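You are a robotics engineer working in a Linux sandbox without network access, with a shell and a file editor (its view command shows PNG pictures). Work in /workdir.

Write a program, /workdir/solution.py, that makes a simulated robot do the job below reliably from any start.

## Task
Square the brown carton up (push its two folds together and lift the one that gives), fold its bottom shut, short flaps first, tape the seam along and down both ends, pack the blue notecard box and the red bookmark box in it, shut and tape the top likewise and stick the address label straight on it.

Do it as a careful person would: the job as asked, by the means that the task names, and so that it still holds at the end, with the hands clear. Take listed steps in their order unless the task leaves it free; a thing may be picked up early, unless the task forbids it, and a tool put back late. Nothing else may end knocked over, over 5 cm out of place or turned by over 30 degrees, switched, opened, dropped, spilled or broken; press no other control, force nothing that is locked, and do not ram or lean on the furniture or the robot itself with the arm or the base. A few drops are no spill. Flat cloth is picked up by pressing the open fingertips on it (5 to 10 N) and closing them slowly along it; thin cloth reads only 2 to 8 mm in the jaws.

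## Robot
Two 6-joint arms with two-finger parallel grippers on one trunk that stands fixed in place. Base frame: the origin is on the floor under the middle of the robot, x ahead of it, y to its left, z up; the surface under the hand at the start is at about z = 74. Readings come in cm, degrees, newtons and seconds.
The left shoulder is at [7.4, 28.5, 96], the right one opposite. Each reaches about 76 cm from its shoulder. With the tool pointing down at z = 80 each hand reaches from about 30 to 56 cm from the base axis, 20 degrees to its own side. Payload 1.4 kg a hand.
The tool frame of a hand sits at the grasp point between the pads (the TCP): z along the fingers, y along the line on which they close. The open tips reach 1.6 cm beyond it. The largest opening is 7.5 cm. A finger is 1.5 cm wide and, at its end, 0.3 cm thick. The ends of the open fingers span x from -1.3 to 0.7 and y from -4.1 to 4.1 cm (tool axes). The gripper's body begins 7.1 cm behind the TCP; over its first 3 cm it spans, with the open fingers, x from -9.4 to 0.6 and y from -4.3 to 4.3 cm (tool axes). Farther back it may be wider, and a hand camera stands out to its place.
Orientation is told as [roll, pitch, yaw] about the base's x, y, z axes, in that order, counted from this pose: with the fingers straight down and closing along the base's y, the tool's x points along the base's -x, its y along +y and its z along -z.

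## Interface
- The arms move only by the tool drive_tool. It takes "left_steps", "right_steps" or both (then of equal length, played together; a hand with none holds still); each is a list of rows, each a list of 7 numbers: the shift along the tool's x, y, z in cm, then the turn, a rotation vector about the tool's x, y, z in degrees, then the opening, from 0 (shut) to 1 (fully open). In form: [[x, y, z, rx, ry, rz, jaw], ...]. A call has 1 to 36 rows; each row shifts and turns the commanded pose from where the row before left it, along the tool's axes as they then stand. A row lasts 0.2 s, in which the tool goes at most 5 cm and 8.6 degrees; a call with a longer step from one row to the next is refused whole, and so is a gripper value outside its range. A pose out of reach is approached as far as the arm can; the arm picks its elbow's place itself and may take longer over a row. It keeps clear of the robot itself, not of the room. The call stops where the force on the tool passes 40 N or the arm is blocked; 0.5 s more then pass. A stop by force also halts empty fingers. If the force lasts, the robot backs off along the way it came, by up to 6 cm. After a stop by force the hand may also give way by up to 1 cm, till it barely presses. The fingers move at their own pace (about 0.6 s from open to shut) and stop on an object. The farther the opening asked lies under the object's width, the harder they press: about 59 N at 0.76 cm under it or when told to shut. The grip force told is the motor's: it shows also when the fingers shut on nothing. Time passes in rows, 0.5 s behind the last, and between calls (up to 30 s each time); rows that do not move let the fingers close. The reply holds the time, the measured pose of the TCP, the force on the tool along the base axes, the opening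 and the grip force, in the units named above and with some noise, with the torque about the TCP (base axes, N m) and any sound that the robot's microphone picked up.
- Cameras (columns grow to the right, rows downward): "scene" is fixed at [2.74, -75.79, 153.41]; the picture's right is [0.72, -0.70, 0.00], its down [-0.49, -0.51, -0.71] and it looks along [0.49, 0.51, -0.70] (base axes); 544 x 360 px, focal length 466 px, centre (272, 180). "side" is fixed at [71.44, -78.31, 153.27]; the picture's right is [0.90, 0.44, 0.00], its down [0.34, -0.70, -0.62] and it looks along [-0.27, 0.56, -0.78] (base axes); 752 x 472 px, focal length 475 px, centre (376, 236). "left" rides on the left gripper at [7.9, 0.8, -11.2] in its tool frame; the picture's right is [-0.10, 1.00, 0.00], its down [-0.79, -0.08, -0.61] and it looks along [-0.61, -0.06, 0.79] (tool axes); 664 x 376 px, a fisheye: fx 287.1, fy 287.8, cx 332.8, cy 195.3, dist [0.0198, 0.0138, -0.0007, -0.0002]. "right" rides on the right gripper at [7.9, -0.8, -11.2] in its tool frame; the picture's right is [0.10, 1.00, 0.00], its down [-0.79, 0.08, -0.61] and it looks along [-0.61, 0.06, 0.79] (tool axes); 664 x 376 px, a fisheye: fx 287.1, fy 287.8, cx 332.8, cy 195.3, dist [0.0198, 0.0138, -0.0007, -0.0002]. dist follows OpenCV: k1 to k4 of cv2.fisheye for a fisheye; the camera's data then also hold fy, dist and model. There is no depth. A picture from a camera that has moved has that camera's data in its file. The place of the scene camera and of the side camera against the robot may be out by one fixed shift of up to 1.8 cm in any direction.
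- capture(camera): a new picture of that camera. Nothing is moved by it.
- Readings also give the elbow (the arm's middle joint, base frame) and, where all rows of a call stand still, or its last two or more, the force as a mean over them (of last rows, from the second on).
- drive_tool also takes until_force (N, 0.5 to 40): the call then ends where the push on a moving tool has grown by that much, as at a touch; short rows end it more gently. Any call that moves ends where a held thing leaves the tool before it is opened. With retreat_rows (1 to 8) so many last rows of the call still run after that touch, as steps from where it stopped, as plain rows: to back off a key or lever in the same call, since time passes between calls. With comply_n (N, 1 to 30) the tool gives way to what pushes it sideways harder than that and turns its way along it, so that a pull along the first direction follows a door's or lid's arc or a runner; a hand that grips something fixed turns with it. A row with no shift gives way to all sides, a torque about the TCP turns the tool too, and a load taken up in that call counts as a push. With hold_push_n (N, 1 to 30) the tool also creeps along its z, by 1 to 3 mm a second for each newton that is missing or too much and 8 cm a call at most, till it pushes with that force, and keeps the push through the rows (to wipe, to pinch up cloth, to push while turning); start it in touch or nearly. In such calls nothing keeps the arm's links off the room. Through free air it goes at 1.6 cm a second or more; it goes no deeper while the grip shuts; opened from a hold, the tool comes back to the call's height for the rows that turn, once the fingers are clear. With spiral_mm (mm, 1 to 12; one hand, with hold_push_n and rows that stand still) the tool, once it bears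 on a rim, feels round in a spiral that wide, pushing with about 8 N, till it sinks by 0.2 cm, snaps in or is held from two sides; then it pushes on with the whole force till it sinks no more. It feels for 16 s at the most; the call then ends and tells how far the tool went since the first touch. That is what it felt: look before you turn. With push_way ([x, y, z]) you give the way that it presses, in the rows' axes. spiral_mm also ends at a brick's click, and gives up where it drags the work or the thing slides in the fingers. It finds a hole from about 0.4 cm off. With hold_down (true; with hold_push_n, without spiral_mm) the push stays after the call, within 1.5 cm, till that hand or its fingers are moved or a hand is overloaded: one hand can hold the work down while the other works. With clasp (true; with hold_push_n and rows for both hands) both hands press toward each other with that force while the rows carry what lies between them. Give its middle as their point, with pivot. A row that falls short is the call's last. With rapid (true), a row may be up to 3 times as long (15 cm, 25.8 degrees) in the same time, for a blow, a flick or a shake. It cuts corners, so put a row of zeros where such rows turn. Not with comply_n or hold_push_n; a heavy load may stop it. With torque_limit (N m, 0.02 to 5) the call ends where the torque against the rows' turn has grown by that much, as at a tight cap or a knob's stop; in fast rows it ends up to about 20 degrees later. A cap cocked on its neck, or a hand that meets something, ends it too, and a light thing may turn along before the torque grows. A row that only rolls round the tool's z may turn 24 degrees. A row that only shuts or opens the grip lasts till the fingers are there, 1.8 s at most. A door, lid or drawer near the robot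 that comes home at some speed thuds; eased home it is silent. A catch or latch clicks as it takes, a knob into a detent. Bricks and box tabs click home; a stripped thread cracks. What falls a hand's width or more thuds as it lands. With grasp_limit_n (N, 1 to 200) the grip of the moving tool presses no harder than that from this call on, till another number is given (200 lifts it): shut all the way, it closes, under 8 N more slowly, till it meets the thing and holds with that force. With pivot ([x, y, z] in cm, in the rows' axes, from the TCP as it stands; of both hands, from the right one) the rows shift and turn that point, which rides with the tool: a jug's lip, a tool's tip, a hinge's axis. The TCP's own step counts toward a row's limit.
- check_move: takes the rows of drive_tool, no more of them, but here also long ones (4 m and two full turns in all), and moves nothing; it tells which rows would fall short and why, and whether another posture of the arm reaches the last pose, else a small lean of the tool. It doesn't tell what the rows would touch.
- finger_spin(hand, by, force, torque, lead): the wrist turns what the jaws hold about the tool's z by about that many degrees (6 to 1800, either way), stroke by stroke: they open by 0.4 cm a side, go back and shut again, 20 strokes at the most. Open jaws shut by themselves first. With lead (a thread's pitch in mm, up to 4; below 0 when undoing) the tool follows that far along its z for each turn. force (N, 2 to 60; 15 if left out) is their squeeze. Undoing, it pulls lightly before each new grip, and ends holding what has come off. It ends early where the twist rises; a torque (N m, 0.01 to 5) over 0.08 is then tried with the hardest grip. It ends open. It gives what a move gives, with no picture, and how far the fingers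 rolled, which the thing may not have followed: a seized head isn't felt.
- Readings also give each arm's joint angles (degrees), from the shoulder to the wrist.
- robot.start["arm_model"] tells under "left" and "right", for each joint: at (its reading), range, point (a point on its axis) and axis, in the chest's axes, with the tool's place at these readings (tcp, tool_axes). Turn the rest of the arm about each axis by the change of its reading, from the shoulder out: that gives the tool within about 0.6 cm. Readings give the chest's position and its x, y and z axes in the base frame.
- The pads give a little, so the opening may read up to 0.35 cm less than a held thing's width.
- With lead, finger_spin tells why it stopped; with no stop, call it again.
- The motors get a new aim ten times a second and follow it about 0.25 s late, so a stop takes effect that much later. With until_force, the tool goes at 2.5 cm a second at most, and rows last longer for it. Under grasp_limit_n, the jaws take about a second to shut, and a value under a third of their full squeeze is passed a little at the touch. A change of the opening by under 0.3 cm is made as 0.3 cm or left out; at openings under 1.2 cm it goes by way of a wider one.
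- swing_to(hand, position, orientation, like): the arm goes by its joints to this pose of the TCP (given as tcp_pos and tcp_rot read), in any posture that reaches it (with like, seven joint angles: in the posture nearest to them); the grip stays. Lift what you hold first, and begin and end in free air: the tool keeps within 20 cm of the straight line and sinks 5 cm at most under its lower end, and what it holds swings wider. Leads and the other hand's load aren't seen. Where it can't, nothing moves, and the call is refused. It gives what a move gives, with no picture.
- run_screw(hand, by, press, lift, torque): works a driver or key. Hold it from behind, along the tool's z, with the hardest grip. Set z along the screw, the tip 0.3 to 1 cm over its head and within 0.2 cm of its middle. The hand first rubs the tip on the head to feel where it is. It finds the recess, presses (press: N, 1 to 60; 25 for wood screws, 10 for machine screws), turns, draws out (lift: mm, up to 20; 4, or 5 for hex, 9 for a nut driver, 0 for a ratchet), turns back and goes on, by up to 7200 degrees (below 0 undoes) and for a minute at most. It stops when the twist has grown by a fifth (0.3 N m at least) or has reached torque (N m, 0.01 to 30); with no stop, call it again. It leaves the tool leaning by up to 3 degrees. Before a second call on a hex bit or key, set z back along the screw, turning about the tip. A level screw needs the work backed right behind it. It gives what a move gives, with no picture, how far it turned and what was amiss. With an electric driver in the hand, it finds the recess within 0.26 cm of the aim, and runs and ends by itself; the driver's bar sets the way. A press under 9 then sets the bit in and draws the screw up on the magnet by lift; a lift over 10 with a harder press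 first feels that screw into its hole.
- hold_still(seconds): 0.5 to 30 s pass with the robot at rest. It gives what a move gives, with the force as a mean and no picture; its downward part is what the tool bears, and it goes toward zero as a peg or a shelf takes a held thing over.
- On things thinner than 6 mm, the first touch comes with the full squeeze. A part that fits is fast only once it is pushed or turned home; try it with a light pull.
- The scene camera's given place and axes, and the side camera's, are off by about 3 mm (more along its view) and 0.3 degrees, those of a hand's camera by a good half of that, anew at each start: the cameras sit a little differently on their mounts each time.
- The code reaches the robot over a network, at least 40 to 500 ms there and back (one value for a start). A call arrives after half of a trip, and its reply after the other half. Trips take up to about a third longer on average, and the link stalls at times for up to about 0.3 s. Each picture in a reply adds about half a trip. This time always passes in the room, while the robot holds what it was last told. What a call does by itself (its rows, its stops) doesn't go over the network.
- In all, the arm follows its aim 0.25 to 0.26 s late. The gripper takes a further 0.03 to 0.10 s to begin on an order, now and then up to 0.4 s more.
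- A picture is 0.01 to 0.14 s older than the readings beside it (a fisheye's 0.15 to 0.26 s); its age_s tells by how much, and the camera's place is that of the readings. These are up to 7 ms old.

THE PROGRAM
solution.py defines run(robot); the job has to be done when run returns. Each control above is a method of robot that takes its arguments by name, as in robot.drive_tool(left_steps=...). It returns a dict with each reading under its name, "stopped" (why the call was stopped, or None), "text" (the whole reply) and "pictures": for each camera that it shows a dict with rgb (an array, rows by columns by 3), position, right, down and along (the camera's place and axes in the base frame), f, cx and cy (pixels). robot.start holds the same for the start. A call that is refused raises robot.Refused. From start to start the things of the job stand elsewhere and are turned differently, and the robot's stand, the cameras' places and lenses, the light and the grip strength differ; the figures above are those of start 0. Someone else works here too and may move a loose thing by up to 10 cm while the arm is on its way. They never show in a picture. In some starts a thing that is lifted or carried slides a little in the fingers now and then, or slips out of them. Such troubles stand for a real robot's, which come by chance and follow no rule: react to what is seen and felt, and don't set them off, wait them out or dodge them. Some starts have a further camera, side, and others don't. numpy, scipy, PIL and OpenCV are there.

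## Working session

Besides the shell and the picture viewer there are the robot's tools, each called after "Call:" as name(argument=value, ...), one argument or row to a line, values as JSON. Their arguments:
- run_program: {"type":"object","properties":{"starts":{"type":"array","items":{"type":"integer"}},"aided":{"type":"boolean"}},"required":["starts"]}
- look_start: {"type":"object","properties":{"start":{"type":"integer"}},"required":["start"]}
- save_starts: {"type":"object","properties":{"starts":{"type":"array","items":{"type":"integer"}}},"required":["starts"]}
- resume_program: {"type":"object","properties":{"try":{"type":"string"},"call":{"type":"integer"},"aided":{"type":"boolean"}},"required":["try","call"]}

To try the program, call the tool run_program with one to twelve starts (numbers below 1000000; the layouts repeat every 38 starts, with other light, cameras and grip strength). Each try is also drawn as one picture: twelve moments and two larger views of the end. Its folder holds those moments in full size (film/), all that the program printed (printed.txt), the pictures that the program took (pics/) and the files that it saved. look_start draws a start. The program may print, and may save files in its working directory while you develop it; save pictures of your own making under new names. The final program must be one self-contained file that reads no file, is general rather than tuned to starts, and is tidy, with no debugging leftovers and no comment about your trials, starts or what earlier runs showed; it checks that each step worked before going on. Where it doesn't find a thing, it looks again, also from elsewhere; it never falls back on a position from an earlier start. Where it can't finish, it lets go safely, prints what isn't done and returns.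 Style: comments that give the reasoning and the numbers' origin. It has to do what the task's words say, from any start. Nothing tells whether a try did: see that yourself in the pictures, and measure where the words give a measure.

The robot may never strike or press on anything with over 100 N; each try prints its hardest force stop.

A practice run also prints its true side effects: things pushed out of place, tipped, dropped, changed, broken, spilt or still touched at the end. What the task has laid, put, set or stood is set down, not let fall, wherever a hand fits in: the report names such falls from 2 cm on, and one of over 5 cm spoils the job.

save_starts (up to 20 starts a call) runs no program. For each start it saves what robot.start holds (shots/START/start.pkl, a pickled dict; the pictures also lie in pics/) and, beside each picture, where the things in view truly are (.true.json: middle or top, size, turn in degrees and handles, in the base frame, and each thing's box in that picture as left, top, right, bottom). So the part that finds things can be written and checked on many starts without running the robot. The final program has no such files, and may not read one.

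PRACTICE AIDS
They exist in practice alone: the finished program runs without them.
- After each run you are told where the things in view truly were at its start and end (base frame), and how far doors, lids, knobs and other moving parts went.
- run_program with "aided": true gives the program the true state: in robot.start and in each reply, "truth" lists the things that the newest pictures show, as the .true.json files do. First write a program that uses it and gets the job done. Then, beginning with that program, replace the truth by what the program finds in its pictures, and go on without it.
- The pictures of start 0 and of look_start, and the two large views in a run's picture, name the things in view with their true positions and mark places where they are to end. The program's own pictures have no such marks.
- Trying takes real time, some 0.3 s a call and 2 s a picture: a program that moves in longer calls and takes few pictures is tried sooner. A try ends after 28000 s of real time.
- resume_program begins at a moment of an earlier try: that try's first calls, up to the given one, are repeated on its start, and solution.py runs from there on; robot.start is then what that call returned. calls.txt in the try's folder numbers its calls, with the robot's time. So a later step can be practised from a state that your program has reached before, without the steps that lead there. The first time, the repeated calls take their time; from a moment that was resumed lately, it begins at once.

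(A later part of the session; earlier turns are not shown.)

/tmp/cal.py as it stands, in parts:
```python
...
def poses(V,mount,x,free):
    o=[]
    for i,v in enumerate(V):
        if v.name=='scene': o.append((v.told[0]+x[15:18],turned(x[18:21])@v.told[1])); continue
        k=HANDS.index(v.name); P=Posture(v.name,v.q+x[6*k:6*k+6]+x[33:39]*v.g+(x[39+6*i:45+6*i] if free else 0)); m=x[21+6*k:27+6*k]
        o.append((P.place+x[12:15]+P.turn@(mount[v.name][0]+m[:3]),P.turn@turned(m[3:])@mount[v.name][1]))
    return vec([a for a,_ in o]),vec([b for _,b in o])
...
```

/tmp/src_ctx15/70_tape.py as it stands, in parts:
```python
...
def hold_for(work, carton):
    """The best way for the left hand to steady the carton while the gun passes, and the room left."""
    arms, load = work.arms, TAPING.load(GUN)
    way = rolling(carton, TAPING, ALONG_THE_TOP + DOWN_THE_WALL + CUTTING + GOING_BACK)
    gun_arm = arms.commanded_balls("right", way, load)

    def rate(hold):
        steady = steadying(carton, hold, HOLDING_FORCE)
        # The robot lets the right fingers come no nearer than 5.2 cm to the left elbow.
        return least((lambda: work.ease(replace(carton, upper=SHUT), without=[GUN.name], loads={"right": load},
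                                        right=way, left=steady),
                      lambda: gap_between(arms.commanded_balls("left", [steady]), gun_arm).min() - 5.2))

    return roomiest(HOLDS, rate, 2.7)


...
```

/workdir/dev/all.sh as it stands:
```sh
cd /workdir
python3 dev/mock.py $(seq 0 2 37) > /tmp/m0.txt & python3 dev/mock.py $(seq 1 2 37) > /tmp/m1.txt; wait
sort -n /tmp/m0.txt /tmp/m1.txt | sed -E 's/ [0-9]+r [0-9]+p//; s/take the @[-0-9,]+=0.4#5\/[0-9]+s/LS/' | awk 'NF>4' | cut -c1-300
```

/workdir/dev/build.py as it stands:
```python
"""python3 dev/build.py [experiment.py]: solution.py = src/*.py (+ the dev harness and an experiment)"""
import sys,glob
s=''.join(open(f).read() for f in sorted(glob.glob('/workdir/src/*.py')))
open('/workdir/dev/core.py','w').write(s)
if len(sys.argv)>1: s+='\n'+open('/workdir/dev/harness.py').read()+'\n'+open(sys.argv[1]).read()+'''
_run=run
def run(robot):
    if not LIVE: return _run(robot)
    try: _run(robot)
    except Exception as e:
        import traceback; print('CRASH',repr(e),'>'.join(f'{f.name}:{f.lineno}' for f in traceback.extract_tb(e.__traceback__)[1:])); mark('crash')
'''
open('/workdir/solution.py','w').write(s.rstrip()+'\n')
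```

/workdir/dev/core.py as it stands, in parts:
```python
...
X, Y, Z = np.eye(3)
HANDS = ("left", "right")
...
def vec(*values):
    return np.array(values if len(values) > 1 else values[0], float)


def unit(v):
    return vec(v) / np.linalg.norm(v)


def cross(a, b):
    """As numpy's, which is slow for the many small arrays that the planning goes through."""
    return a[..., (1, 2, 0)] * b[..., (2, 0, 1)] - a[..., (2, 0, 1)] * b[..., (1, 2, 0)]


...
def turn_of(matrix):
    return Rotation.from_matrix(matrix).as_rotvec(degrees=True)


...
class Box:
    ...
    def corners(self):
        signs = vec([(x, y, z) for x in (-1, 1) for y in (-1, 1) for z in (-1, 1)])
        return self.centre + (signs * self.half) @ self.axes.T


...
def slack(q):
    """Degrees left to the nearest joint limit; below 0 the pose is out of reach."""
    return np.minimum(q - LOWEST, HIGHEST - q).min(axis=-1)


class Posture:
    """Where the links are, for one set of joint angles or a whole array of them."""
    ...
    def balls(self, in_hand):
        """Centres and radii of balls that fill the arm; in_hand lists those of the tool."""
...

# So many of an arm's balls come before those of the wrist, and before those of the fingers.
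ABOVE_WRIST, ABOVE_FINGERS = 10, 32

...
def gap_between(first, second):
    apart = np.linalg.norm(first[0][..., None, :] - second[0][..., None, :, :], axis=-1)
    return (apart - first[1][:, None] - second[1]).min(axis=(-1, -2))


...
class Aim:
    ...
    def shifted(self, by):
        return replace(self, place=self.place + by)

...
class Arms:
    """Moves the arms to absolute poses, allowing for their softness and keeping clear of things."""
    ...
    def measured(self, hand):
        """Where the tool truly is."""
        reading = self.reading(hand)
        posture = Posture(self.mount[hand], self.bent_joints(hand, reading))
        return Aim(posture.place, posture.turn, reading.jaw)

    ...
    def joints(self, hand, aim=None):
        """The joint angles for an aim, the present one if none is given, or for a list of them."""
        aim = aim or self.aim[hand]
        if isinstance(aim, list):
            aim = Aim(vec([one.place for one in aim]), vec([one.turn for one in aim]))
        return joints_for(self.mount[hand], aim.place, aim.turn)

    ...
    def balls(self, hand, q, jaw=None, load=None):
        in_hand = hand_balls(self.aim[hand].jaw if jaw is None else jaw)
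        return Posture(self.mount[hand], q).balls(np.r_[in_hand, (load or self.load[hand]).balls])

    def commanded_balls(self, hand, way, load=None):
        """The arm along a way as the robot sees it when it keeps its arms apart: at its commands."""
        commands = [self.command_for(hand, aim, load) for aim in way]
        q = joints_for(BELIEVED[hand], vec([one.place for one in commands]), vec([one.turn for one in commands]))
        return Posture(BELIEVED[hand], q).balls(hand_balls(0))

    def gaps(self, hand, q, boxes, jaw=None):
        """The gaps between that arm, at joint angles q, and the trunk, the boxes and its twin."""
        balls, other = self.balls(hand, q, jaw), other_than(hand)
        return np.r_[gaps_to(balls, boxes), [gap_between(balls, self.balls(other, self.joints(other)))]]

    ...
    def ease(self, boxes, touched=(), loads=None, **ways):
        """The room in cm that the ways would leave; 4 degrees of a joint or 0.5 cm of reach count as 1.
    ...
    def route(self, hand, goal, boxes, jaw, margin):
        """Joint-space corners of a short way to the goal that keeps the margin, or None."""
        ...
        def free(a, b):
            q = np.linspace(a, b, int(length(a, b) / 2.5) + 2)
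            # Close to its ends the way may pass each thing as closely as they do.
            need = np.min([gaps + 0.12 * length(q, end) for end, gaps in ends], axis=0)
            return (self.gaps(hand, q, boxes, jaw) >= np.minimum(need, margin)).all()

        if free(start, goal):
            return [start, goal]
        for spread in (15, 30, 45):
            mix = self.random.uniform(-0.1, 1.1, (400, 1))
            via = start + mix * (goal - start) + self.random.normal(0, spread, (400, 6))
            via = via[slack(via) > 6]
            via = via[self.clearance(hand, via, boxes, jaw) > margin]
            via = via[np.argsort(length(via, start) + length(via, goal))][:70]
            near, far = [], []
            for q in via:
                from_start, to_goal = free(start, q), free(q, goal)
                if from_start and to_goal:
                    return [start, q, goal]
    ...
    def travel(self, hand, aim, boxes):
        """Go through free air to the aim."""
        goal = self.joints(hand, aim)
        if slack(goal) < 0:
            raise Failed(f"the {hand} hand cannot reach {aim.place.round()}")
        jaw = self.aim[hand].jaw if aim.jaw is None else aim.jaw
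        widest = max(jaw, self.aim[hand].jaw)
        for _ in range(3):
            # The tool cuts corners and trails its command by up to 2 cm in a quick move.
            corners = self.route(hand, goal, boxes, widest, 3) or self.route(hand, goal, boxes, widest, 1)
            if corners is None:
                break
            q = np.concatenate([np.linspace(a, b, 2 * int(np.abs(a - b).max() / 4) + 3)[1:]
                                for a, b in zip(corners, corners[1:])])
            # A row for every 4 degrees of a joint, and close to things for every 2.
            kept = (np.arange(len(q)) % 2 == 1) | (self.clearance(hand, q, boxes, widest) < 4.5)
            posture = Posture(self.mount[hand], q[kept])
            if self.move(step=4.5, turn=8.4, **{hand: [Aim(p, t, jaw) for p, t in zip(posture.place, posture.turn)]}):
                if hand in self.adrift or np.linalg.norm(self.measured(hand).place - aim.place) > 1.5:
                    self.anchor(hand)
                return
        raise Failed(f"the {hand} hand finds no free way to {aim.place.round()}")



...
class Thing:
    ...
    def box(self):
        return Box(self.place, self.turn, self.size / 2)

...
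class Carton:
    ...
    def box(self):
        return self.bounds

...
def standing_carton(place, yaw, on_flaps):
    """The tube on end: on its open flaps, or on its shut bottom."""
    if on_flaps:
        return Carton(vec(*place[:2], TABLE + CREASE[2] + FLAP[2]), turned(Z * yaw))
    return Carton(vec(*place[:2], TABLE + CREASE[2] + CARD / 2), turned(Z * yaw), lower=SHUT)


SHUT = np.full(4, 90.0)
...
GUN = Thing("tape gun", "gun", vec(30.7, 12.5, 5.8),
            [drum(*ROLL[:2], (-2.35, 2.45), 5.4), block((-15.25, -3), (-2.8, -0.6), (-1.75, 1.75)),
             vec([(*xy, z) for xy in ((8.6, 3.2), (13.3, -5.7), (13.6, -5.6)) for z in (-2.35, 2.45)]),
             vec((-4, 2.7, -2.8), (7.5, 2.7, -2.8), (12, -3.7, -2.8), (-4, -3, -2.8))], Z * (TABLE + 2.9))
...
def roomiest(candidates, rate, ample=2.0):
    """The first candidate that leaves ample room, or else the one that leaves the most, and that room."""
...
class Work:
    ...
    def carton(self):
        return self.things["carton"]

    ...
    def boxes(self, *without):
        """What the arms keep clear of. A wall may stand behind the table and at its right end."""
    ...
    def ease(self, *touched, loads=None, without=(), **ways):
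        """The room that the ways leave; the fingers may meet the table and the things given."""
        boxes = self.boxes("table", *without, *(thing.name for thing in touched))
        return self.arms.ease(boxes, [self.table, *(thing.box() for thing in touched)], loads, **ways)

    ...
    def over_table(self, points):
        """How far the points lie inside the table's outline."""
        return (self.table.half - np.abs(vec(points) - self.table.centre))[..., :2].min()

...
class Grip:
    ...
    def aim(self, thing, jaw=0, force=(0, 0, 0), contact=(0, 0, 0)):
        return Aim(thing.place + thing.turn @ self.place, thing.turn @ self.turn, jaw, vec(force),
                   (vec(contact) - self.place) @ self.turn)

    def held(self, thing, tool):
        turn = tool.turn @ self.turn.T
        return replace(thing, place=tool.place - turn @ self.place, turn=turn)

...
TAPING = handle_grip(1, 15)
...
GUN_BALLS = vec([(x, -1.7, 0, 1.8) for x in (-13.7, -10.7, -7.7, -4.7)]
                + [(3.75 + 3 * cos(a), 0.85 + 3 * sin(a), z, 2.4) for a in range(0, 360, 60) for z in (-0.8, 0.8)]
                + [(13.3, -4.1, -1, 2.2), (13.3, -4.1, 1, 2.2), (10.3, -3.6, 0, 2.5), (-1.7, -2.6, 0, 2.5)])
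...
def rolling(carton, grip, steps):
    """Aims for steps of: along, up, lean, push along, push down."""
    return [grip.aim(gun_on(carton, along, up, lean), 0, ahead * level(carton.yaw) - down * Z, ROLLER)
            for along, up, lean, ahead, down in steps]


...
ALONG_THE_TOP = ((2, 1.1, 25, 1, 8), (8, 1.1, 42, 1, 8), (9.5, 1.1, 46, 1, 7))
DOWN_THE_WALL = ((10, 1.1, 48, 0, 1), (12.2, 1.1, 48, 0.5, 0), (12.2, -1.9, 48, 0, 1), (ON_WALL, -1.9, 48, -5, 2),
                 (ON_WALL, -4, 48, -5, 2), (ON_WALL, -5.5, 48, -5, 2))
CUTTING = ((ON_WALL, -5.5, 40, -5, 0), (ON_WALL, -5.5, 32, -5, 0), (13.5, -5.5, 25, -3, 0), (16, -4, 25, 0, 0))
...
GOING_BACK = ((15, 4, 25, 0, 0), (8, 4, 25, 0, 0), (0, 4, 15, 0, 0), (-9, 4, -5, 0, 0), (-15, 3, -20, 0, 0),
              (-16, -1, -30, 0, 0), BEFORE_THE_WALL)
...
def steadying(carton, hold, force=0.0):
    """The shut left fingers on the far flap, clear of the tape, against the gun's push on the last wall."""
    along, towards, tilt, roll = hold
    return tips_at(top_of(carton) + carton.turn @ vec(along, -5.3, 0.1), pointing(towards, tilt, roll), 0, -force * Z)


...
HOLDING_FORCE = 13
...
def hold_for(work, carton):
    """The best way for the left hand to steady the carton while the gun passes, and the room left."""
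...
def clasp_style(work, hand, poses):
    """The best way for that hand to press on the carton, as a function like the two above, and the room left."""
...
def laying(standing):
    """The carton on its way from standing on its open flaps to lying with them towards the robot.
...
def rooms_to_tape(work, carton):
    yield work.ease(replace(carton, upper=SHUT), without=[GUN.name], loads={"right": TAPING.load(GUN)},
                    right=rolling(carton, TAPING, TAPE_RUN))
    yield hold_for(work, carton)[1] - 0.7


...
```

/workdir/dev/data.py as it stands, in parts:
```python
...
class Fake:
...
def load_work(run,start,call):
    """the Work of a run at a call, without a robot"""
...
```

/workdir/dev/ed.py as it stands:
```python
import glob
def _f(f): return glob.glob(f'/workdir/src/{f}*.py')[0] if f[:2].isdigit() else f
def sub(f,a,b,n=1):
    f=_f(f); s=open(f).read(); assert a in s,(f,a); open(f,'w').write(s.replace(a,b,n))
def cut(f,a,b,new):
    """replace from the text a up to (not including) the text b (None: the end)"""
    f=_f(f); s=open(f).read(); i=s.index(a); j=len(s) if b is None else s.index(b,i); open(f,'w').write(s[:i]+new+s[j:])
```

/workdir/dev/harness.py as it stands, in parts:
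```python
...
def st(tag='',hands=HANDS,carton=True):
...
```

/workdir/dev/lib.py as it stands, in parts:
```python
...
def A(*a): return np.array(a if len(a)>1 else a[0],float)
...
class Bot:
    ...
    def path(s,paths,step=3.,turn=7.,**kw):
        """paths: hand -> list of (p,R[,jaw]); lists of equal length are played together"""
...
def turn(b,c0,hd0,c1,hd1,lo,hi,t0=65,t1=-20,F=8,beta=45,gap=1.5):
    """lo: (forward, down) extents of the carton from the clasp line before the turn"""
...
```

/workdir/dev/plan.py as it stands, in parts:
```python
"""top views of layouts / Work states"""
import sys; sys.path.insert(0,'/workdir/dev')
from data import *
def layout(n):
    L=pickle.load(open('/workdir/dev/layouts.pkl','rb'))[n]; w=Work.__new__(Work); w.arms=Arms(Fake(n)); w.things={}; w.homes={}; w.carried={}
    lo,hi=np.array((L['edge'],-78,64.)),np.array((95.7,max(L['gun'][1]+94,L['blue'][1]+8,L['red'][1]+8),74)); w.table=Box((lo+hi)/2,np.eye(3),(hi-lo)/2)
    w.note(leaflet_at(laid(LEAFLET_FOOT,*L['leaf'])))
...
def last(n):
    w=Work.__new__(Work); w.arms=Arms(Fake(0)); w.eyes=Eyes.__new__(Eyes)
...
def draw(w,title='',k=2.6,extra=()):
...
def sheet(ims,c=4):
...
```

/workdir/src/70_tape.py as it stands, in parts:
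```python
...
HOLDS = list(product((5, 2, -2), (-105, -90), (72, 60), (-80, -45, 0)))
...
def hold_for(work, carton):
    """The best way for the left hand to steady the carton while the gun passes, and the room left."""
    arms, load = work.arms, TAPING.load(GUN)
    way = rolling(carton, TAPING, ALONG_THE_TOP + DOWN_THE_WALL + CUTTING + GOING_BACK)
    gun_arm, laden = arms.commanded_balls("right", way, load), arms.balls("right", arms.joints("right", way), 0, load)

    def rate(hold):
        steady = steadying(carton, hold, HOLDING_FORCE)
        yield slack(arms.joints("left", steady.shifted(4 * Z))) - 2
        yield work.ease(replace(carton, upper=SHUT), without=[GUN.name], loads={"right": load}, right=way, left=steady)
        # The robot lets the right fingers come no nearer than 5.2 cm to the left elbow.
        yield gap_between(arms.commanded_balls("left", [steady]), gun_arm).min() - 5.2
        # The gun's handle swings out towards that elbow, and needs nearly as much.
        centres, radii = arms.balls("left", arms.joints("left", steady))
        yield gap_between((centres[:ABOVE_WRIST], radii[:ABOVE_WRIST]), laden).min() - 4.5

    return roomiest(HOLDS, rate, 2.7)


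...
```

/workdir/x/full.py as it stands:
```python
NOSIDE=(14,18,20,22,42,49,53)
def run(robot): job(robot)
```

```bash
cd /workdir && ./lg 99:21 | cut -c1-150 | head -24; cat > /tmp/h2.py <<'EOF'
import sys; sys.path.insert(0,'/workdir/dev')
from plan import *
w=load_work(99,21,136); print(w.edge, w.things.keys()); w2=layout(21); print(w2.edge)
load=TAPING.load(GUN)
def parts(w,carton,hold):
    arms=w.arms; way=rolling(carton,TAPING,ALONG_THE_TOP+DOWN_THE_WALL+CUTTING+GOING_BACK)
    steady=steadying(carton,hold,HOLDING_FORCE); L=arms.commanded_balls('left',[steady])
    R=arms.commanded_balls('right',way,load)
    Hd=arms.balls('right',arms.joints('right',way),0,load)
    La=arms.balls('left',arms.joints('left',[steady]),0)
    return (slack(arms.joints('left',steady.shifted(4*Z)))-2, w.ease(replace(carton,upper=SHUT),without=[GUN.name],loads={'right':load},right=way,left=steady), gap_between(L,R).min()-5.2, gap_between((La[0][:,:10],La[1][:10]),Hd).min()-4.5)
c=load_work(99,21,230).carton; print(c.place,c.yaw)
for x,y,yaw in product((44,46,48),(-22,-18,-14),(118,124,130)):
    c=standing_carton((x,y),yaw,True); h,r=hold_for(w,c)
    print(x,y,yaw,'table %.1f'%(2*w.over_table(c.box().corners())+2),'tape %.1f'%next(rooms_to_tape(w,c)),h,np.round(parts(w,c,h),1) if h else None)
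EOF
python3 /tmp/h2.py
```

```text
--- 099_start21
offset [-0.5 0.1 0]
 =0@56 =1@74 =2@74
 #110 seen [45.4 -9.3 81.3] hd78 c81 [0 0 0 0] m0.99 | [45.2 -9.6 81.5] hd78 sh79
 =3@110
 #128 seen [43.5 -19.2 86.2] hd123 c103 [0 0 0 0] m0.98 | [43.3 -19.3 86.1] hd124 sh76 B:0,0,0,-3 T:0,0,1,0
 =4@128
 #173 seen [43.0 -19.0 86.2] hd123 c92 [81 90 -2 -3] m0.96 | [43.0 -18.9 86.1] hd124 sh88 B:79,79,-1,0 T:0,0,0,1
 =5@173
 #204 seen [42.4 -18.2 86.2] hd122 c91 [82 91 44 49] m0.94 | [42.2 -18.3 86.1] hd122 sh88 B:88,88,48,47 T:0,0,1,0
 =6@204
 #277 seen [42.4 -18.2 86.2] hd122 c92 [90 90 90 90] m1.00 | [42.4 -18.2 86.1] hd122 sh88 T:0,0,1,2
 =7@286
 #299 seen [41.8 -18.0 86.2] hd106 c92 [90 90 90 90] m0.99 | [41.8 -18.0 86.1] hd106 sh88 T:0,0,1,1
 #316 seen [44.8 -17.4 81.2] hd105 c93 [90 90 90 90] m0.98 | [44.7 -17.5 81.6] hd105 sh88 T:0,0,1,1
 =8@316
 #334 seen [38.5 -4.0 79.0] hd87 c89 [0 0 0 0] m0.98 | [38.3 -4.1 79.0] hd88 sh88 T:-0,0,-3,1
 =9@334 =10@355 =11@375
 #420 seen [47.0 -15.3 79.0] hd130 c88 [80 88 -1 -2] m0.92 | [46.9 -15.4 79.0] hd130 sh88 T:76,76,-0,2
 =12@420
 #451 seen [46.8 -15.2 79.0] hd130 c88 [85 83 45 47] m0.94 | [46.7 -15.3 79.0] hd129 sh88 T:88,88,48,48
 =13@451
 #521 seen [46.9 -15.2 79.0] hd130 c88 [90 90 90 90] m1.00 | [46.8 -15.3 79.0] hd130 sh88 T:90,90,90,90
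 =14@531 =15@555 =16@571 =17@589
33.00000000000004 dict_keys(['leaflet', 'tape gun', 'blue notecard box', 'red bookmark box', 'label', 'carton', 'label feeder'])
33.99999999999999
[ 42.36 -18.2   86.2 ] 122.08917771428897
44 -22 118 table 1.0 tape 5.4 (2, -90, 60, 0) [25.1 -1.5 -3.4 -6. ]
44 -22 124 table -0.2 tape 4.0 (5, -105, 72, -80) [4.7 1.7 4.2 1.7]
44 -22 130 table -1.0 tape -5.3 (5, -105, 60, -80) [-3.1 -5.3  5.5  3.6]
44 -18 118 table 1.0 tape 6.2 (2, -90, 60, -45) [25.8 -1.  -2.9 -5.5]
44 -18 124 table -0.2 tape 5.5 (5, -105, 72, -80) [17.1  3.   2.5  0.1]
44 -18 130 table -1.0 tape 2.7 (5, -105, 72, -80) [17.2  2.7  4.5  2.5]
44 -14 118 table 1.0 tape 7.1 (2, -90, 72, -45) [27.5 -1.2 -4.4 -5.7]
44 -14 124 table -0.2 tape 6.4 (2, -105, 72, 0) [17.1  1.5 -1.  -3. ]
44 -14 130 table -1.0 tape 5.7 (5, -90, 72, -80) [25.1  2.9  3.   1.3]
46 -22 118 table 5.0 tape 5.7 (5, -90, 60, -45) [13.5  0.7 -1.1 -3.8]
46 -22 124 table 3.8 tape 1.4 (5, -90, 72, -80) [30.5  1.4  3.2  0.9]
46 -22 130 table 3.0 tape -5.3 (5, -105, 72, -80) [-3.1 -5.3  7.1  4.2]
46 -18 118 table 5.0 tape 6.4 (5, -90, 72, -80) [27.3  0.6 -1.5 -3.1]
46 -18 124 table 3.8 tape 5.7 (5, -90, 72, -80) [27.4  2.   1.5 -0.7]
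46 -18 130 table 3.0 tape -5.3 (5, -105, 60, -80) [-3.1 -5.3  3.7  1.8]
46 -14 118 table 5.0 tape 7.3 (5, -90, 60, -45) [34.4 -1.2 -5.2 -5.7]
46 -14 124 table 3.8 tape 6.6 (-2, -90, 72, 0) [29.9 -1.1 -3.3 -5.6]
46 -14 130 table 3.0 tape 3.7 (5, -90, 72, -80) [24.4  2.9  2.6  0.7]
48 -22 118 table 9.0 tape 5.0 (5, -90, 72, 0) [32.4  0.2 -1.5 -4.3]
48 -22 124 table 7.8 tape -5.3 (5, -105, 72, -80) [-3.1 -5.3  4.5  1.2]
48 -22 130 table 7.0 tape -5.3 (5, -105, 72, -80) [-3.1 -5.3  7.2  3.7]
48 -18 118 table 9.0 tape 6.7 (5, -90, 72, -80) [26.5  0.6 -1.2 -3.4]
48 -18 124 table 7.8 tape 3.1 (5, -90, 72, -80) [26.6  2.   1.6 -0.9]
48 -18 130 table 7.0 tape -5.3 (5, -105, 72, -80) [-3.1 -5.3  5.4  2.3]
48 -14 118 table 9.0 tape 7.6 (5, -90, 60, -80) [25.6 -1.3 -3.9 -5.8]
48 -14 124 table 7.8 tape 6.8 (2, -90, 72, -80) [24.9  1.3 -1.  -3.2]
48 -14 130 table 7.0 tape 0.5 (5, -90, 72, -80) [23.7  0.5  2.5  0.2]
```

```bash
cd /workdir && cat dev/gaps.py; cat > /tmp/h3.py <<'EOF'
import sys; sys.path.insert(0,'/workdir/dev')
from data import *
import core,types
G=dict(vars(core)); exec(open('/workdir/dev/harness.py').read(),G)
for run in sys.argv[1:]:
  for dd in sorted(glob.glob(f'/workdir/runs/{int(run):03d}_start*')):
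    s=dd.split('start')[-1]; X=G['states'](int(run),s); rows=[]; A=Arms(Fake(0))
    for n in sorted(X):
        _,r,T,off,stt=X[n]; D=G['thaw'](stt)
        if 'right' not in D[0]['carried'] or 'carton' not in D[0]['things'] or not -14<D[1]['aim']['left'].force[2]<-12: continue
        A.__dict__.update(D[1]); A.reply=r; K=D[0]['things']['carton']
        k=TAPING.held(GUN,A.measured('right')); t=T.get('red tape gun'); e=(vec(t['centre'])+off-k.place)@k.turn if t else np.zeros(3)
        load=TAPING.load(GUN)
        def gap(l,rr):
            La=A.balls('left',A.joints('left',l),0); R=A.balls('right',A.joints('right',rr),0,load)
            return gap_between((La[0][:10],La[1][:10]),(R[0][-len(GUN_BALLS):],R[1][-len(GUN_BALLS):])),gap_between((La[0][:10],La[1][:10]),(R[0][:-len(GUN_BALLS)],R[1][:-len(GUN_BALLS)]))
        rows.append((n,*gap(A.measured('left'),A.measured('right')),*gap(A.aim['left'],A.aim['right']),e,K))
    i=0
    while i<len(rows):
        j=i
        while j+1<len(rows) and rows[j+1][0]-rows[j][0]<3: j+=1
        R=rows[i:j+1]; i=j+1
        if len(R)<8: continue
        K=R[0][6]; m=np.min([x[1:5] for x in R],axis=0)
        if m[2]<5.5: print(f"{run}:{s}@{R[0][0]} {K.place.round(1)} {K.yaw:.0f} meas gun {m[0]:.1f} hand {m[1]:.1f} plan gun {m[2]:.1f} hand {m[3]:.1f} slid {np.linalg.norm(R[-1][5]-R[0][5]):.1f}")
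EOF
python3 /tmp/h3.py 96 97 98 99
```

```text
"""gaps RUN START hand calls...: force reading and the nearest things at the measured pose and at the aim"""
import sys; sys.path.insert(0,'/workdir/dev')
from data import *
run,s,h=int(sys.argv[1]),sys.argv[2],{'l':'left','r':'right'}[sys.argv[3]]
for n in map(int,sys.argv[4:]):
    w=load_work(run,s,n); a=w.arms; o=[]
    for m in(a.measured(h),a.aim[h]):
        q=a.joints(h,m); c,r=a.balls(h,q); B=[*((k,t.box()) for k,t in w.things.items()),('table',w.table),('trunk',TRUNK[0]),('mast',TRUNK[1])]
        G=sorted((((g:=(b.distance(c)-r)[2:]).min()),k[:7],g.argmin()+2) for k,b in B); o.append(' '.join(f'{k}/b{i}:{g:.1f}' for g,k,i in G[:4]))
    m=a.measured(h); print(n,'tip',m.tip.round(1),'z',m.turn[:,2],'F',a.reply[h+'_wrist_force'],'q',a.joints(h,m).round(),'\n    ',o[0],'| aim',o[1])
97:46@291 [ 38.4 -15.5  86.2] 126 meas gun 5.0 hand 8.5 plan gun 5.0 hand 8.6 slid 0.2
97:50@254 [ 45.5 -10.5  86.2] 129 meas gun 2.3 hand 5.7 plan gun 2.4 hand 5.7 slid 0.5
97:50@529 [ 46.8 -13.7  79. ] 131 meas gun 4.5 hand 8.0 plan gun 4.5 hand 8.0 slid 0.1
97:67@553 [ 38.9 -15.   86.2] 124 meas gun 4.1 hand 7.4 plan gun 4.0 hand 7.3 slid 0.2
98:38@303 [ 37.4 -21.1  86.2] 117 meas gun 5.1 hand 7.0 plan gun 4.4 hand 6.6 slid 0.2
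98:44@256 [37.4 -9.4 86.2] 128 meas gun 3.4 hand 6.3 plan gun 3.7 hand 6.5 slid 0.3
98:47@258 [36.6 -9.8 86.2] 127 meas gun 3.3 hand 6.5 plan gun 3.5 hand 6.6 slid 0.2
98:47@330 [36.2 -8.9 86.2] 130 meas gun 4.1 hand 7.6 plan gun 4.5 hand 8.1 slid 0.3
98:49@255 [36.  -8.9 86.2] 124 meas gun 1.6 hand 4.2 plan gun 1.6 hand 4.3 slid 0.2
98:49@329 [33.7 -5.7 86.2] 127 meas gun 1.2 hand 4.6 plan gun 1.3 hand 4.8 slid 0.2
98:49@404 [29.8  0.4 86.2] 128 meas gun -0.4 hand 2.1 plan gun -0.7 hand 2.3 slid 0.4
98:49@484 [29.3  1.8 86.2] 118 meas gun 3.3 hand 1.4 plan gun -3.2 hand -3.2 slid 0.6
98:51@639 [ 37.3 -14.8  86.2] 121 meas gun 2.6 hand 5.5 plan gun 2.7 hand 5.4 slid 0.3
98:51@884 [ 44.1 -17.4  79. ] 129 meas gun 5.2 hand 9.1 plan gun 5.1 hand 8.9 slid 0.3
98:51@964 [ 43.9 -17.2  79. ] 129 meas gun 5.0 hand 8.8 plan gun 4.9 hand 8.6 slid 0.3
98:51@1043 [ 44.  -17.6  79. ] 127 meas gun 4.3 hand 7.6 plan gun 4.2 hand 7.7 slid 0.3
98:53@241 [37.5 -8.1 86.2] 132 meas gun 4.5 hand 7.1 plan gun 4.5 hand 7.1 slid 0.4
99:10@254 [ 38.5 -17.1  86.2] 119 meas gun 4.0 hand 5.9 plan gun 3.2 hand 5.5 slid 0.3
99:10@334 [ 38.9 -17.7  86.2] 119 meas gun 4.7 hand 5.8 plan gun 3.4 hand 5.6 slid 0.3
99:10@495 [34.2 -9.5 86.2] 123 meas gun 1.5 hand 4.2 plan gun 1.7 hand 4.4 slid 0.1
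99:14@560 [42.8  2.4 79. ] 98 meas gun 7.3 hand 4.8 plan gun -4.3 hand -6.1 slid 0.8
99:14@659 [42.3  2.2 79. ] 99 meas gun 5.8 hand 3.2 plan gun -3.6 hand -6.4 slid 1.1
99:14@766 [ 44.8 -10.5  79. ] 132 meas gun 5.1 hand 7.5 plan gun 5.2 hand 7.5 slid 0.2
99:18@244 [ 40.7 -17.5  86.2] 123 meas gun 4.3 hand 7.1 plan gun 4.3 hand 7.2 slid 0.1
99:19@259 [38.7 -8.2 86.2] 132 meas gun 4.6 hand 7.0 plan gun 4.7 hand 7.2 slid 0.4
99:20@268 [ 36.8 -19.3  86.2] 121 meas gun 4.7 hand 7.8 plan gun 5.3 hand 8.2 slid 0.7
99:21@241 [ 42.3 -18.1  86.2] 122 meas gun 4.4 hand 6.9 plan gun 4.1 hand 6.7 slid 0.4
99:42@250 [ 35.3 -15.5  86.2] 122 meas gun 4.1 hand 7.1 plan gun 4.3 hand 7.2 slid 0.1
99:49@241 [ 38.6 -14.5  86.2] 124 meas gun 4.0 hand 7.3 plan gun 3.9 hand 7.2 slid 0.2
99:53@241 [ 37.5 -17.2  86.2] 120 meas gun 4.3 hand 6.2 plan gun 3.6 hand 6.2 slid 0.3
```

```bash
cd /workdir && cat > /tmp/h4.py <<'EOF'
import sys; sys.path.insert(0,'/workdir/dev')
from data import *
import core,types
G=dict(vars(core)); exec(open('/workdir/dev/harness.py').read(),G)
for a in sys.argv[1:]:
    run,s,n0=map(int,a.split(':')); X=G['states'](run,s); A=Arms(Fake(0)); print(a)
    for n in range(n0,n0+13):
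        if n not in X: continue
        _,r,T,off,stt=X[n]; D=G['thaw'](stt)
        if 'right' not in D[0]['carried']: continue
        A.__dict__.update(D[1]); A.reply=r; K=D[0]['things']['carton']
        P=Posture(A.mount['left'],A.joints('left',A.measured('left'))); f=unit(P.knuckle-P.forearm_root); side=P.joint_axes[1]; F=np.c_[f,side,cross(f,side)]
        o=[]
        for t in (A.measured('right'),A.aim['right']):
            k=TAPING.held(GUN,t); e=k.place+k.turn@vec(-13.7,-1.7,0); o.append((e-P.elbow)@F)
        La=A.balls('left',A.joints('left',A.measured('left')),0); k=TAPING.held(GUN,A.measured('right')); e=k.place+k.turn@vec(-13.7,-1.7,0)
        g=np.linalg.norm(La[0]-e,axis=1)-La[1]-1.8
        if g.min()<6: print('  ',n,'end',o[0].round(1),'aim',o[1].round(1),'b%d %.1f'%(g.argmin(),g.min()),'lean err %.1f'%np.linalg.norm(turn_of(A.measured('right').turn.T@A.aim['right'].turn)),'root',((P.forearm_root-P.elbow)@F).round(1),[k for k in r if 'reach' in k])
EOF
python3 /tmp/h4.py 99:10:254 99:10:334 99:53:241 98:38:303 98:49:255 98:51:639 97:50:254 99:21:241 99:42:250
```

```text
99:10:254
   257 end [  4.8 -10.5   4.6] aim [  4.5 -10.4   4.8] b5 5.0 lean err 1.2 root [ 0. -0.  6.] []
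   258 end [  4.8 -10.5   4.6] aim [  4.5 -10.4   4.8] b5 5.0 lean err 1.3 root [0. 0. 6.] []
   259 end [  4.7 -10.3   3.9] aim [ 4.  -9.9  3.6] b5 4.9 lean err 2.5 root [0. 0. 6.] []
   260 end [  4.3 -10.1   3.5] aim [ 2.4 -8.9  2.5] b5 4.8 lean err 7.1 root [0. 0. 6.] []
   261 end [ 4.  -9.4  1.5] aim [ 4.1 -8.9  0. ] b3 4.0 lean err 4.9 root [0. 0. 6.] []
   262 end [ 6.7 -9.9 -0.1] aim [ 4.2 -9.1  0.3] b3 5.7 lean err 13.4 root [0. 0. 6.] []
99:10:334
   337 end [  4.7 -10.4   5. ] aim [  4.5 -10.4   5.3] b5 4.8 lean err 0.9 root [0. 0. 6.] []
   338 end [  4.7 -10.4   5. ] aim [  4.5 -10.4   5.3] b5 4.8 lean err 0.9 root [0. 0. 6.] []
   339 end [  4.6 -10.3   5. ] aim [ 3.9 -9.8  4.2] b5 4.8 lean err 3.7 root [ 0. -0.  6.] []
   340 end [  4.4 -10.2   4.7] aim [ 2.3 -8.9  3.1] b5 4.7 lean err 8.5 root [0. 0. 6.] []
   341 end [  4.4 -10.2   4.2] aim [ 4.  -8.9  0.6] b5 4.8 lean err 9.3 root [ 0. -0.  6.] []
   342 end [ 6.6 -9.8  0.5] aim [ 4.2 -9.1  0.9] b3 5.5 lean err 13.1 root [0. 0. 6.] []
99:53:241
   244 end [  4.4 -10.9   3.5] aim [  4.5 -11.1   3.9] b5 5.6 lean err 1.1 root [ 0. -0.  6.] []
   245 end [  4.4 -10.9   3.5] aim [  4.5 -11.1   3.9] b5 5.6 lean err 1.1 root [0. 0. 6.] []
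   246 end [  4.2 -10.5   2.4] aim [  4.1 -10.5   2.7] b3 5.3 lean err 0.3 root [0. 0. 6.] []
   247 end [  3.8 -10.2   2. ] aim [ 2.6 -9.5  1.5] b3 4.8 lean err 4.6 root [0. 0. 6.] []
   248 end [ 4.6 -9.5 -0.9] aim [ 4.5 -9.5 -0.9] b3 4.3 lean err 1.0 root [0. 0. 6.] []
   249 end [ 5.3 -9.7 -1.2] aim [ 4.8 -9.7 -0.6] b3 4.8 lean err 1.2 root [0. 0. 6.] []
   250 end [ 6.5 -9.7 -2.7] aim [ 6.1 -9.7 -2.2] b3 5.7 lean err 1.0 root [0. 0. 6.] []
98:38:303
   307 end [  5.8 -11.1   4.6] aim [  5.7 -11.    5.1] b5 5.7 lean err 0.6 root [ 0. -0.  6.] []
   308 end [  4.6 -10.5   4.3] aim [ 3.7 -9.6  3.6] b5 5.1 lean err 3.7 root [ 0. -0.  6.] []
   309 end [ 5.7 -9.9  0.7] aim [ 5.8 -9.7  0.8] b3 5.2 lean err 0.8 root [ 0. -0.  6.] []
   310 end [  6.2 -10.1   0.8] aim [ 6.  -9.9  1. ] b3 5.6 lean err 1.0 root [ 0. -0.  6.] []
98:49:255
   257 end [  4.2 -11.3   1.9] aim [  4.1 -11.2   1.8] b3 5.9 lean err 0.4 root [0. 0. 6.] []
   258 end [ 3.7 -9.7 -0.7] aim [ 3.1 -9.6 -0.8] b3 4.1 lean err 1.6 root [ 0. -0.  6.] []
   259 end [ 3.1 -9.3 -1.5] aim [ 3.  -9.2 -1.7] b3 3.6 lean err 0.6 root [ 0. -0.  6.] []
   260 end [ 1.  -7.6 -3. ] aim [ 1.3 -7.6 -3.3] b2 1.6 lean err 1.4 root [ 0. -0.  6.] []
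   261 end [ 3.6 -7.6 -5.6] aim [ 3.7 -7.7 -5.8] b2 1.9 lean err 1.3 root [ 0. -0.  6.] []
   262 end [ 4.  -7.7 -5.8] aim [ 4.  -7.9 -5.6] b2 2.1 lean err 1.2 root [ 0. -0.  6.] []
   263 end [ 5.  -7.8 -6.7] aim [ 5.1 -7.9 -6.8] b2 2.8 lean err 1.7 root [ 0. -0.  6.] []
   264 end [ 6.1 -7.8 -7.9] aim [ 6.1 -7.9 -7.8] b2 3.6 lean err 1.7 root [ 0. -0.  6.] []
   265 end [ 6.4 -9.3 -4.9] aim [ 6.4 -9.6 -4.3] b2 4.7 lean err 0.8 root [ 0. -0.  6.] []
98:51:639
   642 end [  4.5 -10.6   2.5] aim [  4.  -10.5   3. ] b3 5.5 lean err 1.2 root [ 0. -0.  6.] []
   643 end [  4.1 -10.2   1.8] aim [  3.8 -10.2   2.2] b3 4.9 lean err 0.3 root [0. 0. 6.] []
   644 end [ 1.8 -8.7  0.5] aim [ 1.9 -8.7  0.7] b3 2.6 lean err 0.8 root [ 0. -0.  6.] []
   645 end [ 4.2 -8.8 -2.3] aim [ 4.1 -8.8 -2.1] b3 3.7 lean err 0.5 root [ 0. -0.  6.] []
   646 end [ 4.8 -8.9 -2.5] aim [ 4.4 -9.  -1.8] b3 4.1 lean err 0.9 root [0. 0. 6.] []
   647 end [ 5.7 -9.  -3.5] aim [ 5.4 -9.  -3.1] b2 4.9 lean err 0.9 root [ 0. -0.  6.] []
   648 end [ 6.6 -9.  -4.8] aim [ 6.3 -9.  -4.3] b2 5.3 lean err 0.9 root [ 0. -0.  6.] []
97:50:254
   257 end [  0.3 -10.4   5.4] aim [ -0.3 -10.4   5.8] b4 4.8 lean err 1.1 root [ 0. -0.  6.] []
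   258 end [ -0.4 -10.    4.8] aim [ -0.7 -10.    5. ] b4 4.5 lean err 0.8 root [ 0. -0.  6.] []
   259 end [-3.2 -8.3  4.2] aim [-2.9 -8.6  4.1] b4 3.5 lean err 0.9 root [0. 0. 6.] []
   260 end [-1.4 -8.5  0.6] aim [-1.5 -8.6  0.8] b3 2.3 lean err 0.5 root [ 0. -0.  6.] []
   261 end [-1.2 -8.7  0.5] aim [-1.4 -8.9  1.1] b3 2.5 lean err 0.8 root [0. 0. 6.] []
   262 end [-0.6 -8.8 -0.5] aim [-0.8 -8.9 -0.4] b3 2.5 lean err 0.8 root [0. 0. 6.] []
   263 end [-0.1 -8.8 -1.9] aim [-0.2 -8.9 -1.8] b3 2.7 lean err 0.8 root [0. 0. 6.] []
   264 end [  1.6 -10.3   1.2] aim [  1.4 -10.5   1.4] b3 4.2 lean err 0.7 root [0. 0. 6.] []
99:21:241
   244 end [  3.6 -11.2   7.5] aim [  3.8 -11.2   7.7] b5 5.8 lean err 1.2 root [ 0. -0.  6.] []
   245 end [  3.6 -11.2   7.5] aim [  3.8 -11.2   7.7] b5 5.8 lean err 1.2 root [ 0. -0.  6.] []
   246 end [  3.4 -10.8   6.4] aim [  3.1 -10.6   6.7] b5 5.3 lean err 0.7 root [ 0. -0.  6.] []
   247 end [  2.7 -10.6   6.4] aim [ 1.3 -9.6  5.9] b5 5.3 lean err 4.9 root [0. 0. 6.] []
   248 end [  1.8 -10.2   6. ] aim [ 2.4 -9.6  3.3] b4 4.8 lean err 8.0 root [0. 0. 6.] []
   249 end [  2.4 -10.5   5.3] aim [ 2.6 -9.9  3.5] b4 5.2 lean err 5.1 root [0. 0. 6.] []
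   250 end [  3.8 -10.    1. ] aim [ 3.4 -9.9  1.7] b3 4.4 lean err 1.1 root [0. 0. 6.] []
   251 end [  4.4 -10.   -0.3] aim [ 4.1 -9.9  0.3] b3 4.6 lean err 1.0 root [0. 0. 6.] []
99:42:250
   255 end [  4.6 -11.1   0.7] aim [  4.4 -11.2   0.8] b3 5.8 lean err 0.5 root [0. 0. 6.] []
   256 end [  2.8 -10.   -0.4] aim [  3.  -10.1  -0.5] b3 4.1 lean err 1.3 root [0. 0. 6.] []
   257 end [  5.  -10.2  -2.5] aim [  5.  -10.1  -2.7] b2 5.3 lean err 1.1 root [ 0. -0.  6.] []
   258 end [  5.6 -10.2  -2.5] aim [  5.3 -10.4  -2.4] b2 5.5 lean err 0.4 root [0. 0. 6.] []
```

```bash
cd /workdir && TRACE=1 python3 dev/mock.py 2 -v 2>&1 | tail -22 | cut -c1-250; cat > /tmp/h5.py <<'EOF'
import sys; sys.path.insert(0,'/workdir/dev')
from plan import *
w=last(2); print(w.carton.place,w.carton.yaw,[ (h,w.arms.aim[h].place.round(),w.arms.joints(h).round()) for h in HANDS]); sheet([draw(w,2,4)],1)
EOF
python3 /tmp/h5.py; grep -n "def why" -A22 dev/harness.py
```

```text
== 0 survey: call 2 t=2 cpu=1
== 1 clear_gun: call 12 t=12 cpu=1
== 2 clear_goods: call 12 t=12 cpu=1
== 3 square: call 24 t=24 cpu=2
== 4 erect: call 35 t=35 cpu=5
== 5 close_shorts: call 71 t=71 cpu=5
== 6 close_longs: call 94 t=94 cpu=6
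== 7 tape: call 143 t=143 cpu=7
TRACE ('the left hand finds no free way to [31. -4. 87.]',) run>run>job>persist>lay_down>clasp>travel>travel
Not done 8 tipping the carton over: the left hand finds no free way to [31. -4. 87.] #154
2 ok 154c 1585r 50p 14s close the@38,-16,130=2.1#7/2s tip the c@42,-14,105=2.2#4/1s
[ 42.  -14.   86.2] 105.00000000000001 [('left', array([15., 41., 96.]), array([ 50., -20., 125.,  75.,   0.,  -0.])), ('right', array([ 38., -27.,  87.]), array([-23.,  12., 150., -26.,  74., -36.]))]
110:def why(w,*T,loads=None,without=(),**ways):
111-    """what limits Work.ease"""
112-    a=w.arms; o=[]; B=[]; touched=[t.name for t in T]+list(without)
113-    names=['trunk','mast','wallx','wally']+[n for n in w.things if n not in touched]; boxes=list(TRUNK)+w.boxes('table',*touched)
114-    near=[('table',w.table)]+[(t.name,t.box()) for t in T]
115-    for h,way in ways.items():
116-        way=way if isinstance(way,list) else [way]; q=vec([a.joints(h,x) for x in way]); s=np.minimum(q-LOWEST,HIGHEST-q); i,j=np.unravel_index(s.argmin(),s.shape); o.append((s.min()/4,f'{h[0]}J{j+1}={q[i,j]:.0f}@{i}'))
117-        c,r=a.balls(h,q,max(x.jaw or 0 for x in way),(loads or {}).get(h)); B.append((c,r))
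118-        for n,b in zip(names,boxes):
119-            g=b.distance(c)-r
120-            if n in('trunk','mast'): g[:,:2]=99
121-            i,j=np.unravel_index(g.argmin(),g.shape); o.append((g.min(),f'{h[0]}b{j}-{n[:7]}@{i}'))
122-        for n,b in near:
123-            g=b.distance(c[:,:ABOVE_FINGERS])-r[:ABOVE_FINGERS]+2; i,j=np.unravel_index(g.argmin(),g.shape); o.append((g.min(),f'{h[0]}b{j}~{n[:7]}@{i}'))
124-    if len(B)==2: g=gap_between(*B); o.append((g.min(),f'twin@{g.argmin()}'))
125-    return ' '.join(f'{t}:{v:.1f}' for v,t in sorted(o)[:2])
126-def gun():
127-    """true roller against the true carton: along, across, up, lean"""
128-    t=S.T.get('red tape gun')
129-    if not LIVE or not t or 'brown carton right wall' not in S.T: return
130-    k=TAPING.held(GUN,ARMS.measured('right')); c,d,n,u=tframe(); d=d*np.sign(d@level(W.carton.yaw)); F=np.c_[d,np.cross(Z,d),Z]; r=k.place+k.turn@ROLLER
131-    print('      roller',f1((r-c-4.97*Z)@F),f'lean{np.degrees(np.arctan2(-k.turn[:,0]@d,-k.turn[2,0])):.0f}','gun true-believed',f1((vec(t['centre'])+S.off-k.place)@F))
132-def s2(tag=''):
```

```bash
cd /workdir && cat > /tmp/h5.py <<'EOF'
import sys,time; sys.path.insert(0,'/workdir/dev')
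from plan import *
w=last(2); A=w.arms; poses=laying(w.carton); st,room=clasp_style(w,'left',poses); print(st.keywords,room); aim=st(poses[0],off=2.5); q=A.joints('left',aim); print(q.round(),aim.place.round())
B=w.boxes(); print(['trunk','mast','wx','wy',*w.things,'table','twin']); print(A.gaps('left',q,B,1).round(1)); print(A.gaps('left',A.joints('left'),B,1).round(1))
for k in range(4):
    t=time.time(); r=[A.route('left',q,B,1,m) for m in (3,1)]; print([None if x is None else len(x) for x in r],time.time()-t)
s=A.joints('left')
for k in np.linspace(1,0,21): print(round(k,2),A.gaps('left',s+k*(q-s),B,1).round(1))
EOF
python3 /tmp/h5.py
```

```text
{'hand': 'left', 'style': (40, 75, 90)} 2.163450855113792
[-62.  26. 152. -77.  25. -16.] [31. -4. 87.]
['trunk', 'mast', 'wx', 'wy', 'leaflet', 'tape gun', 'blue notecard box', 'red bookmark box', 'label', 'label feeder', 'carton', 'table', 'twin']
[ 2.2 15.6 62.7 71.2 35.5 41.6 15.9 31.8 24.5 24.5  2.   6.6 15.2]
[  5.6  16.4  71.8 100.1  64.5  84.9  28.5  27.7  40.1  41.9  41.2  21.5  49.3]
[None, 3] 3.1327478885650635
[None, 3] 2.459303617477417
[None, 3] 2.470048666000366
[None, 3] 3.2784509658813477
1.0 [ 2.2 15.6 62.7 71.2 35.5 41.6 15.9 31.8 24.5 24.5  2.   6.6 15.2]
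0.95 [ 4.3 17.2 59.9 73.5 33.1 42.2 13.8 29.2 20.7 20.6 -1.2  5.8 16.8]
0.9 [ 6.  18.5 57.5 76.3 31.1 43.6 11.3 26.6 16.9 17.   0.7  5.8 19.5]
0.85 [ 7.9 19.7 55.5 79.4 29.6 45.9  9.  24.  13.2 13.7  3.   6.4 22.7]
0.8 [ 9.6 20.7 54.  82.7 28.7 48.7  7.3 20.8 10.  11.3  5.8  7.  26.2]
0.75 [10.6 21.6 52.9 86.2 28.5 52.   6.5 17.6  8.  10.4  8.9  7.9 30. ]
0.7 [11.2 22.2 52.4 89.8 28.1 55.5  6.5 14.3  7.8 10.3 12.2  8.8 33.8]
0.65 [11.4 22.7 52.4 93.1 28.7 59.1  7.1 11.3  7.9 10.2 15.6  9.9 37.5]
0.6 [11.2 23.1 52.9 96.1 30.2 62.7  7.1  9.1  8.2 10.7 19.3 10.  40.7]
0.55 [10.7 23.4 53.3 99.2 32.6 66.4  7.5  8.1  9.2 11.7 22.9 10.1 43.9]
0.5 [  9.8  23.5  53.4 102.4  35.4  69.9   8.    8.4  10.9  13.2  26.4  10.4  47. ]
0.45 [  8.9  23.4  54.  105.5  38.6  73.3   9.6   8.6  13.7  15.4  29.8  10.9  49.9]
0.4 [  8.1  23.2  55.1 105.6  42.   76.4  11.9   8.8  16.9  18.2  32.9  11.4  52.6]
0.35 [  7.6  22.8  56.5 105.5  45.4  79.2  14.5   9.8  20.3  21.5  35.7  12.1  52.8]
0.3 [  7.6  22.2  57.9 105.2  48.7  81.8  17.2  11.4  23.6  24.8  38.3  13.   52.8]
0.25 [  8.3  21.5  59.6 104.8  51.9  84.   19.8  13.7  26.8  28.   40.6  13.9  52.8]
0.2 [  8.9  20.7  61.6 104.1  54.9  85.2  22.1  16.4  29.9  31.1  41.3  15.1  52.6]
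0.15 [  6.   19.7  63.9 103.3  57.7  85.2  24.1  19.2  32.8  34.1  41.4  16.3  52.2]
0.1 [  4.   18.7  66.5 102.3  60.2  85.2  25.7  22.1  35.4  36.9  41.4  17.6  51.4]
0.05 [  4.2  17.6  69.1 101.3  62.5  85.1  27.2  25.   37.9  39.5  41.3  19.4  50.4]
0.0 [  5.6  16.4  71.8 100.1  64.5  84.9  28.5  27.7  40.1  41.9  41.2  21.5  49.3]
```

```bash
cd /workdir && cat > /tmp/e1.py <<'EOF'
from ed import *
sub('70','''    gun_arm, laden = arms.commanded_balls("right", way, load), arms.balls("right", arms.joints("right", way), 0, load)
''','''    gun_arm = arms.commanded_balls("right", way, load)
    handle_end = vec([aim.place + aim.turn @ load.balls[0, :3] for aim in way])
''')
cut('70',"        # The gun's handle swings out towards that elbow","    return roomiest(HOLDS",'''        # The handle swings out towards the left forearm, and meets it 10.4 cm from the middle of its widest part.
        left = Posture(arms.mount["left"], arms.joints("left", steady))
        yield np.linalg.norm(handle_end - (0.8 * left.forearm_root + 0.2 * left.knuckle), axis=1).min() - 10.4

''')
sub('10','''# So many of an arm's balls come before those of the wrist, and before those of the fingers.
ABOVE_WRIST, ABOVE_FINGERS = 10, 32''','''# So many of an arm's balls come before those of the fingers.
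ABOVE_FINGERS = 32''')
sub('10','''        for spread in (15, 30, 45):
            mix = self.random.uniform(-0.1, 1.1, (400, 1))
''','''        for spread in (15, 8, 30, 45):
            mix = self.random.uniform(-0.1, 1.1, (400, 1))
            if spread < 10:
                # Out of a narrow place the way often leads by a point close to it.
                mix = mix.round()
''')
EOF
PYTHONPATH=dev python3 /tmp/e1.py; sed -n 52,75p src/70_tape.py; python3 dev/build.py x/full.py; python3 /tmp/h5.py | head -9
```

```text
ACROSS_SEAM = (180, 50)


def hold_for(work, carton):
    """The best way for the left hand to steady the carton while the gun passes, and the room left."""
    arms, load = work.arms, TAPING.load(GUN)
    way = rolling(carton, TAPING, ALONG_THE_TOP + DOWN_THE_WALL + CUTTING + GOING_BACK)
    gun_arm = arms.commanded_balls("right", way, load)
    handle_end = vec([aim.place + aim.turn @ load.balls[0, :3] for aim in way])

    def rate(hold):
        steady = steadying(carton, hold, HOLDING_FORCE)
        yield slack(arms.joints("left", steady.shifted(4 * Z))) - 2
        yield work.ease(replace(carton, upper=SHUT), without=[GUN.name], loads={"right": load}, right=way, left=steady)
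        # The robot lets the right fingers come no nearer than 5.2 cm to the left elbow.
        yield gap_between(arms.commanded_balls("left", [steady]), gun_arm).min() - 5.2
        # The handle swings out towards the left forearm, and meets it 10.4 cm from the middle of its widest part.
        left = Posture(arms.mount["left"], arms.joints("left", steady))
        yield np.linalg.norm(handle_end - (0.8 * left.forearm_root + 0.2 * left.knuckle), axis=1).min() - 10.4

    return roomiest(HOLDS, rate, 2.7)


def roll_on(work, grip, steps, holding):
{'hand': 'left', 'style': (40, 75, 90)} 2.163450855113792
[-62.  26. 152. -77.  25. -16.] [31. -4. 87.]
['trunk', 'mast', 'wx', 'wy', 'leaflet', 'tape gun', 'blue notecard box', 'red bookmark box', 'label', 'label feeder', 'carton', 'table', 'twin']
[ 2.2 15.6 62.7 71.2 35.5 41.6 15.9 31.8 24.5 24.5  2.   6.6 15.2]
[  5.6  16.4  71.8 100.1  64.5  84.9  28.5  27.7  40.1  41.9  41.2  21.5  49.3]
[None, 3] 3.426802158355713
[None, 4] 3.797191619873047
[None, 3] 2.741394519805908
[None, 3] 3.4875905513763428
```

```bash
cd /workdir && cat > /tmp/h6.py <<'EOF'
import sys,time; sys.path.insert(0,'/workdir/dev')
from plan import *
w=last(2); A=w.arms; poses=laying(w.carton); st,room=clasp_style(w,'left',poses); aim=st(poses[0],off=2.5); q=A.joints('left',aim)
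B=w.boxes()
t=time.time(); R=[A.route('left',q,B,1,1) for k in range(20)]; print([None if x is None else len(x) for x in R],time.time()-t)
for r in R[:6]:
    if r: print(np.round(r[1:-1]))
EOF
python3 /tmp/h6.py
```

```text
[3, 3, 3, 3, 3, 3, 3, 3, 4, 3, 3, 3, 3, None, 3, 3, 3, 3, 3, 3] 25.405025720596313
[[-57.  12. 152. -74.  20. -18.]]
[[-57.  26. 152. -64.  17. -15.]]
[[-57.  19. 156. -60.  21.  -4.]]
[[-56.  21. 161. -79.  22. -20.]]
[[-57.  29. 152. -59.  13.  20.]]
[[-58.  27. 155. -70.  15.  -3.]]
```

```bash
cd /workdir && cat > /tmp/e1.py <<'EOF'
from ed import *
sub('10','''            if corners is None:
                break
''','''            if corners is None:
                continue
''')
EOF
PYTHONPATH=dev python3 /tmp/e1.py; python3 dev/build.py x/full.py; timeout 570 bash dev/all.sh
```

```text
(no output)
```

```bash
cd /workdir && sleep 45; pgrep -fa mock.py; sort -n /tmp/m0.txt /tmp/m1.txt | sed -E 's/ [0-9]+r [0-9]+p//; s/take the @[-0-9,]+=0.4#5\/[0-9]+s/LS/' | awk 'NF>4' | cut -c1-300; wc -l /tmp/m0.txt /tmp/m1.txt
```

```text
0 /tmp/m0.txt
0 /tmp/m1.txt
0 total
```

```bash
cd /workdir && sed -i 's/python3 dev\/mock.py/python3 -u dev\/mock.py/g' dev/all.sh && bash dev/all.sh
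```

```text
Still running in the background as job /tmp/bash_jobs.1000/8e872f475c22 (pid 7435).
```

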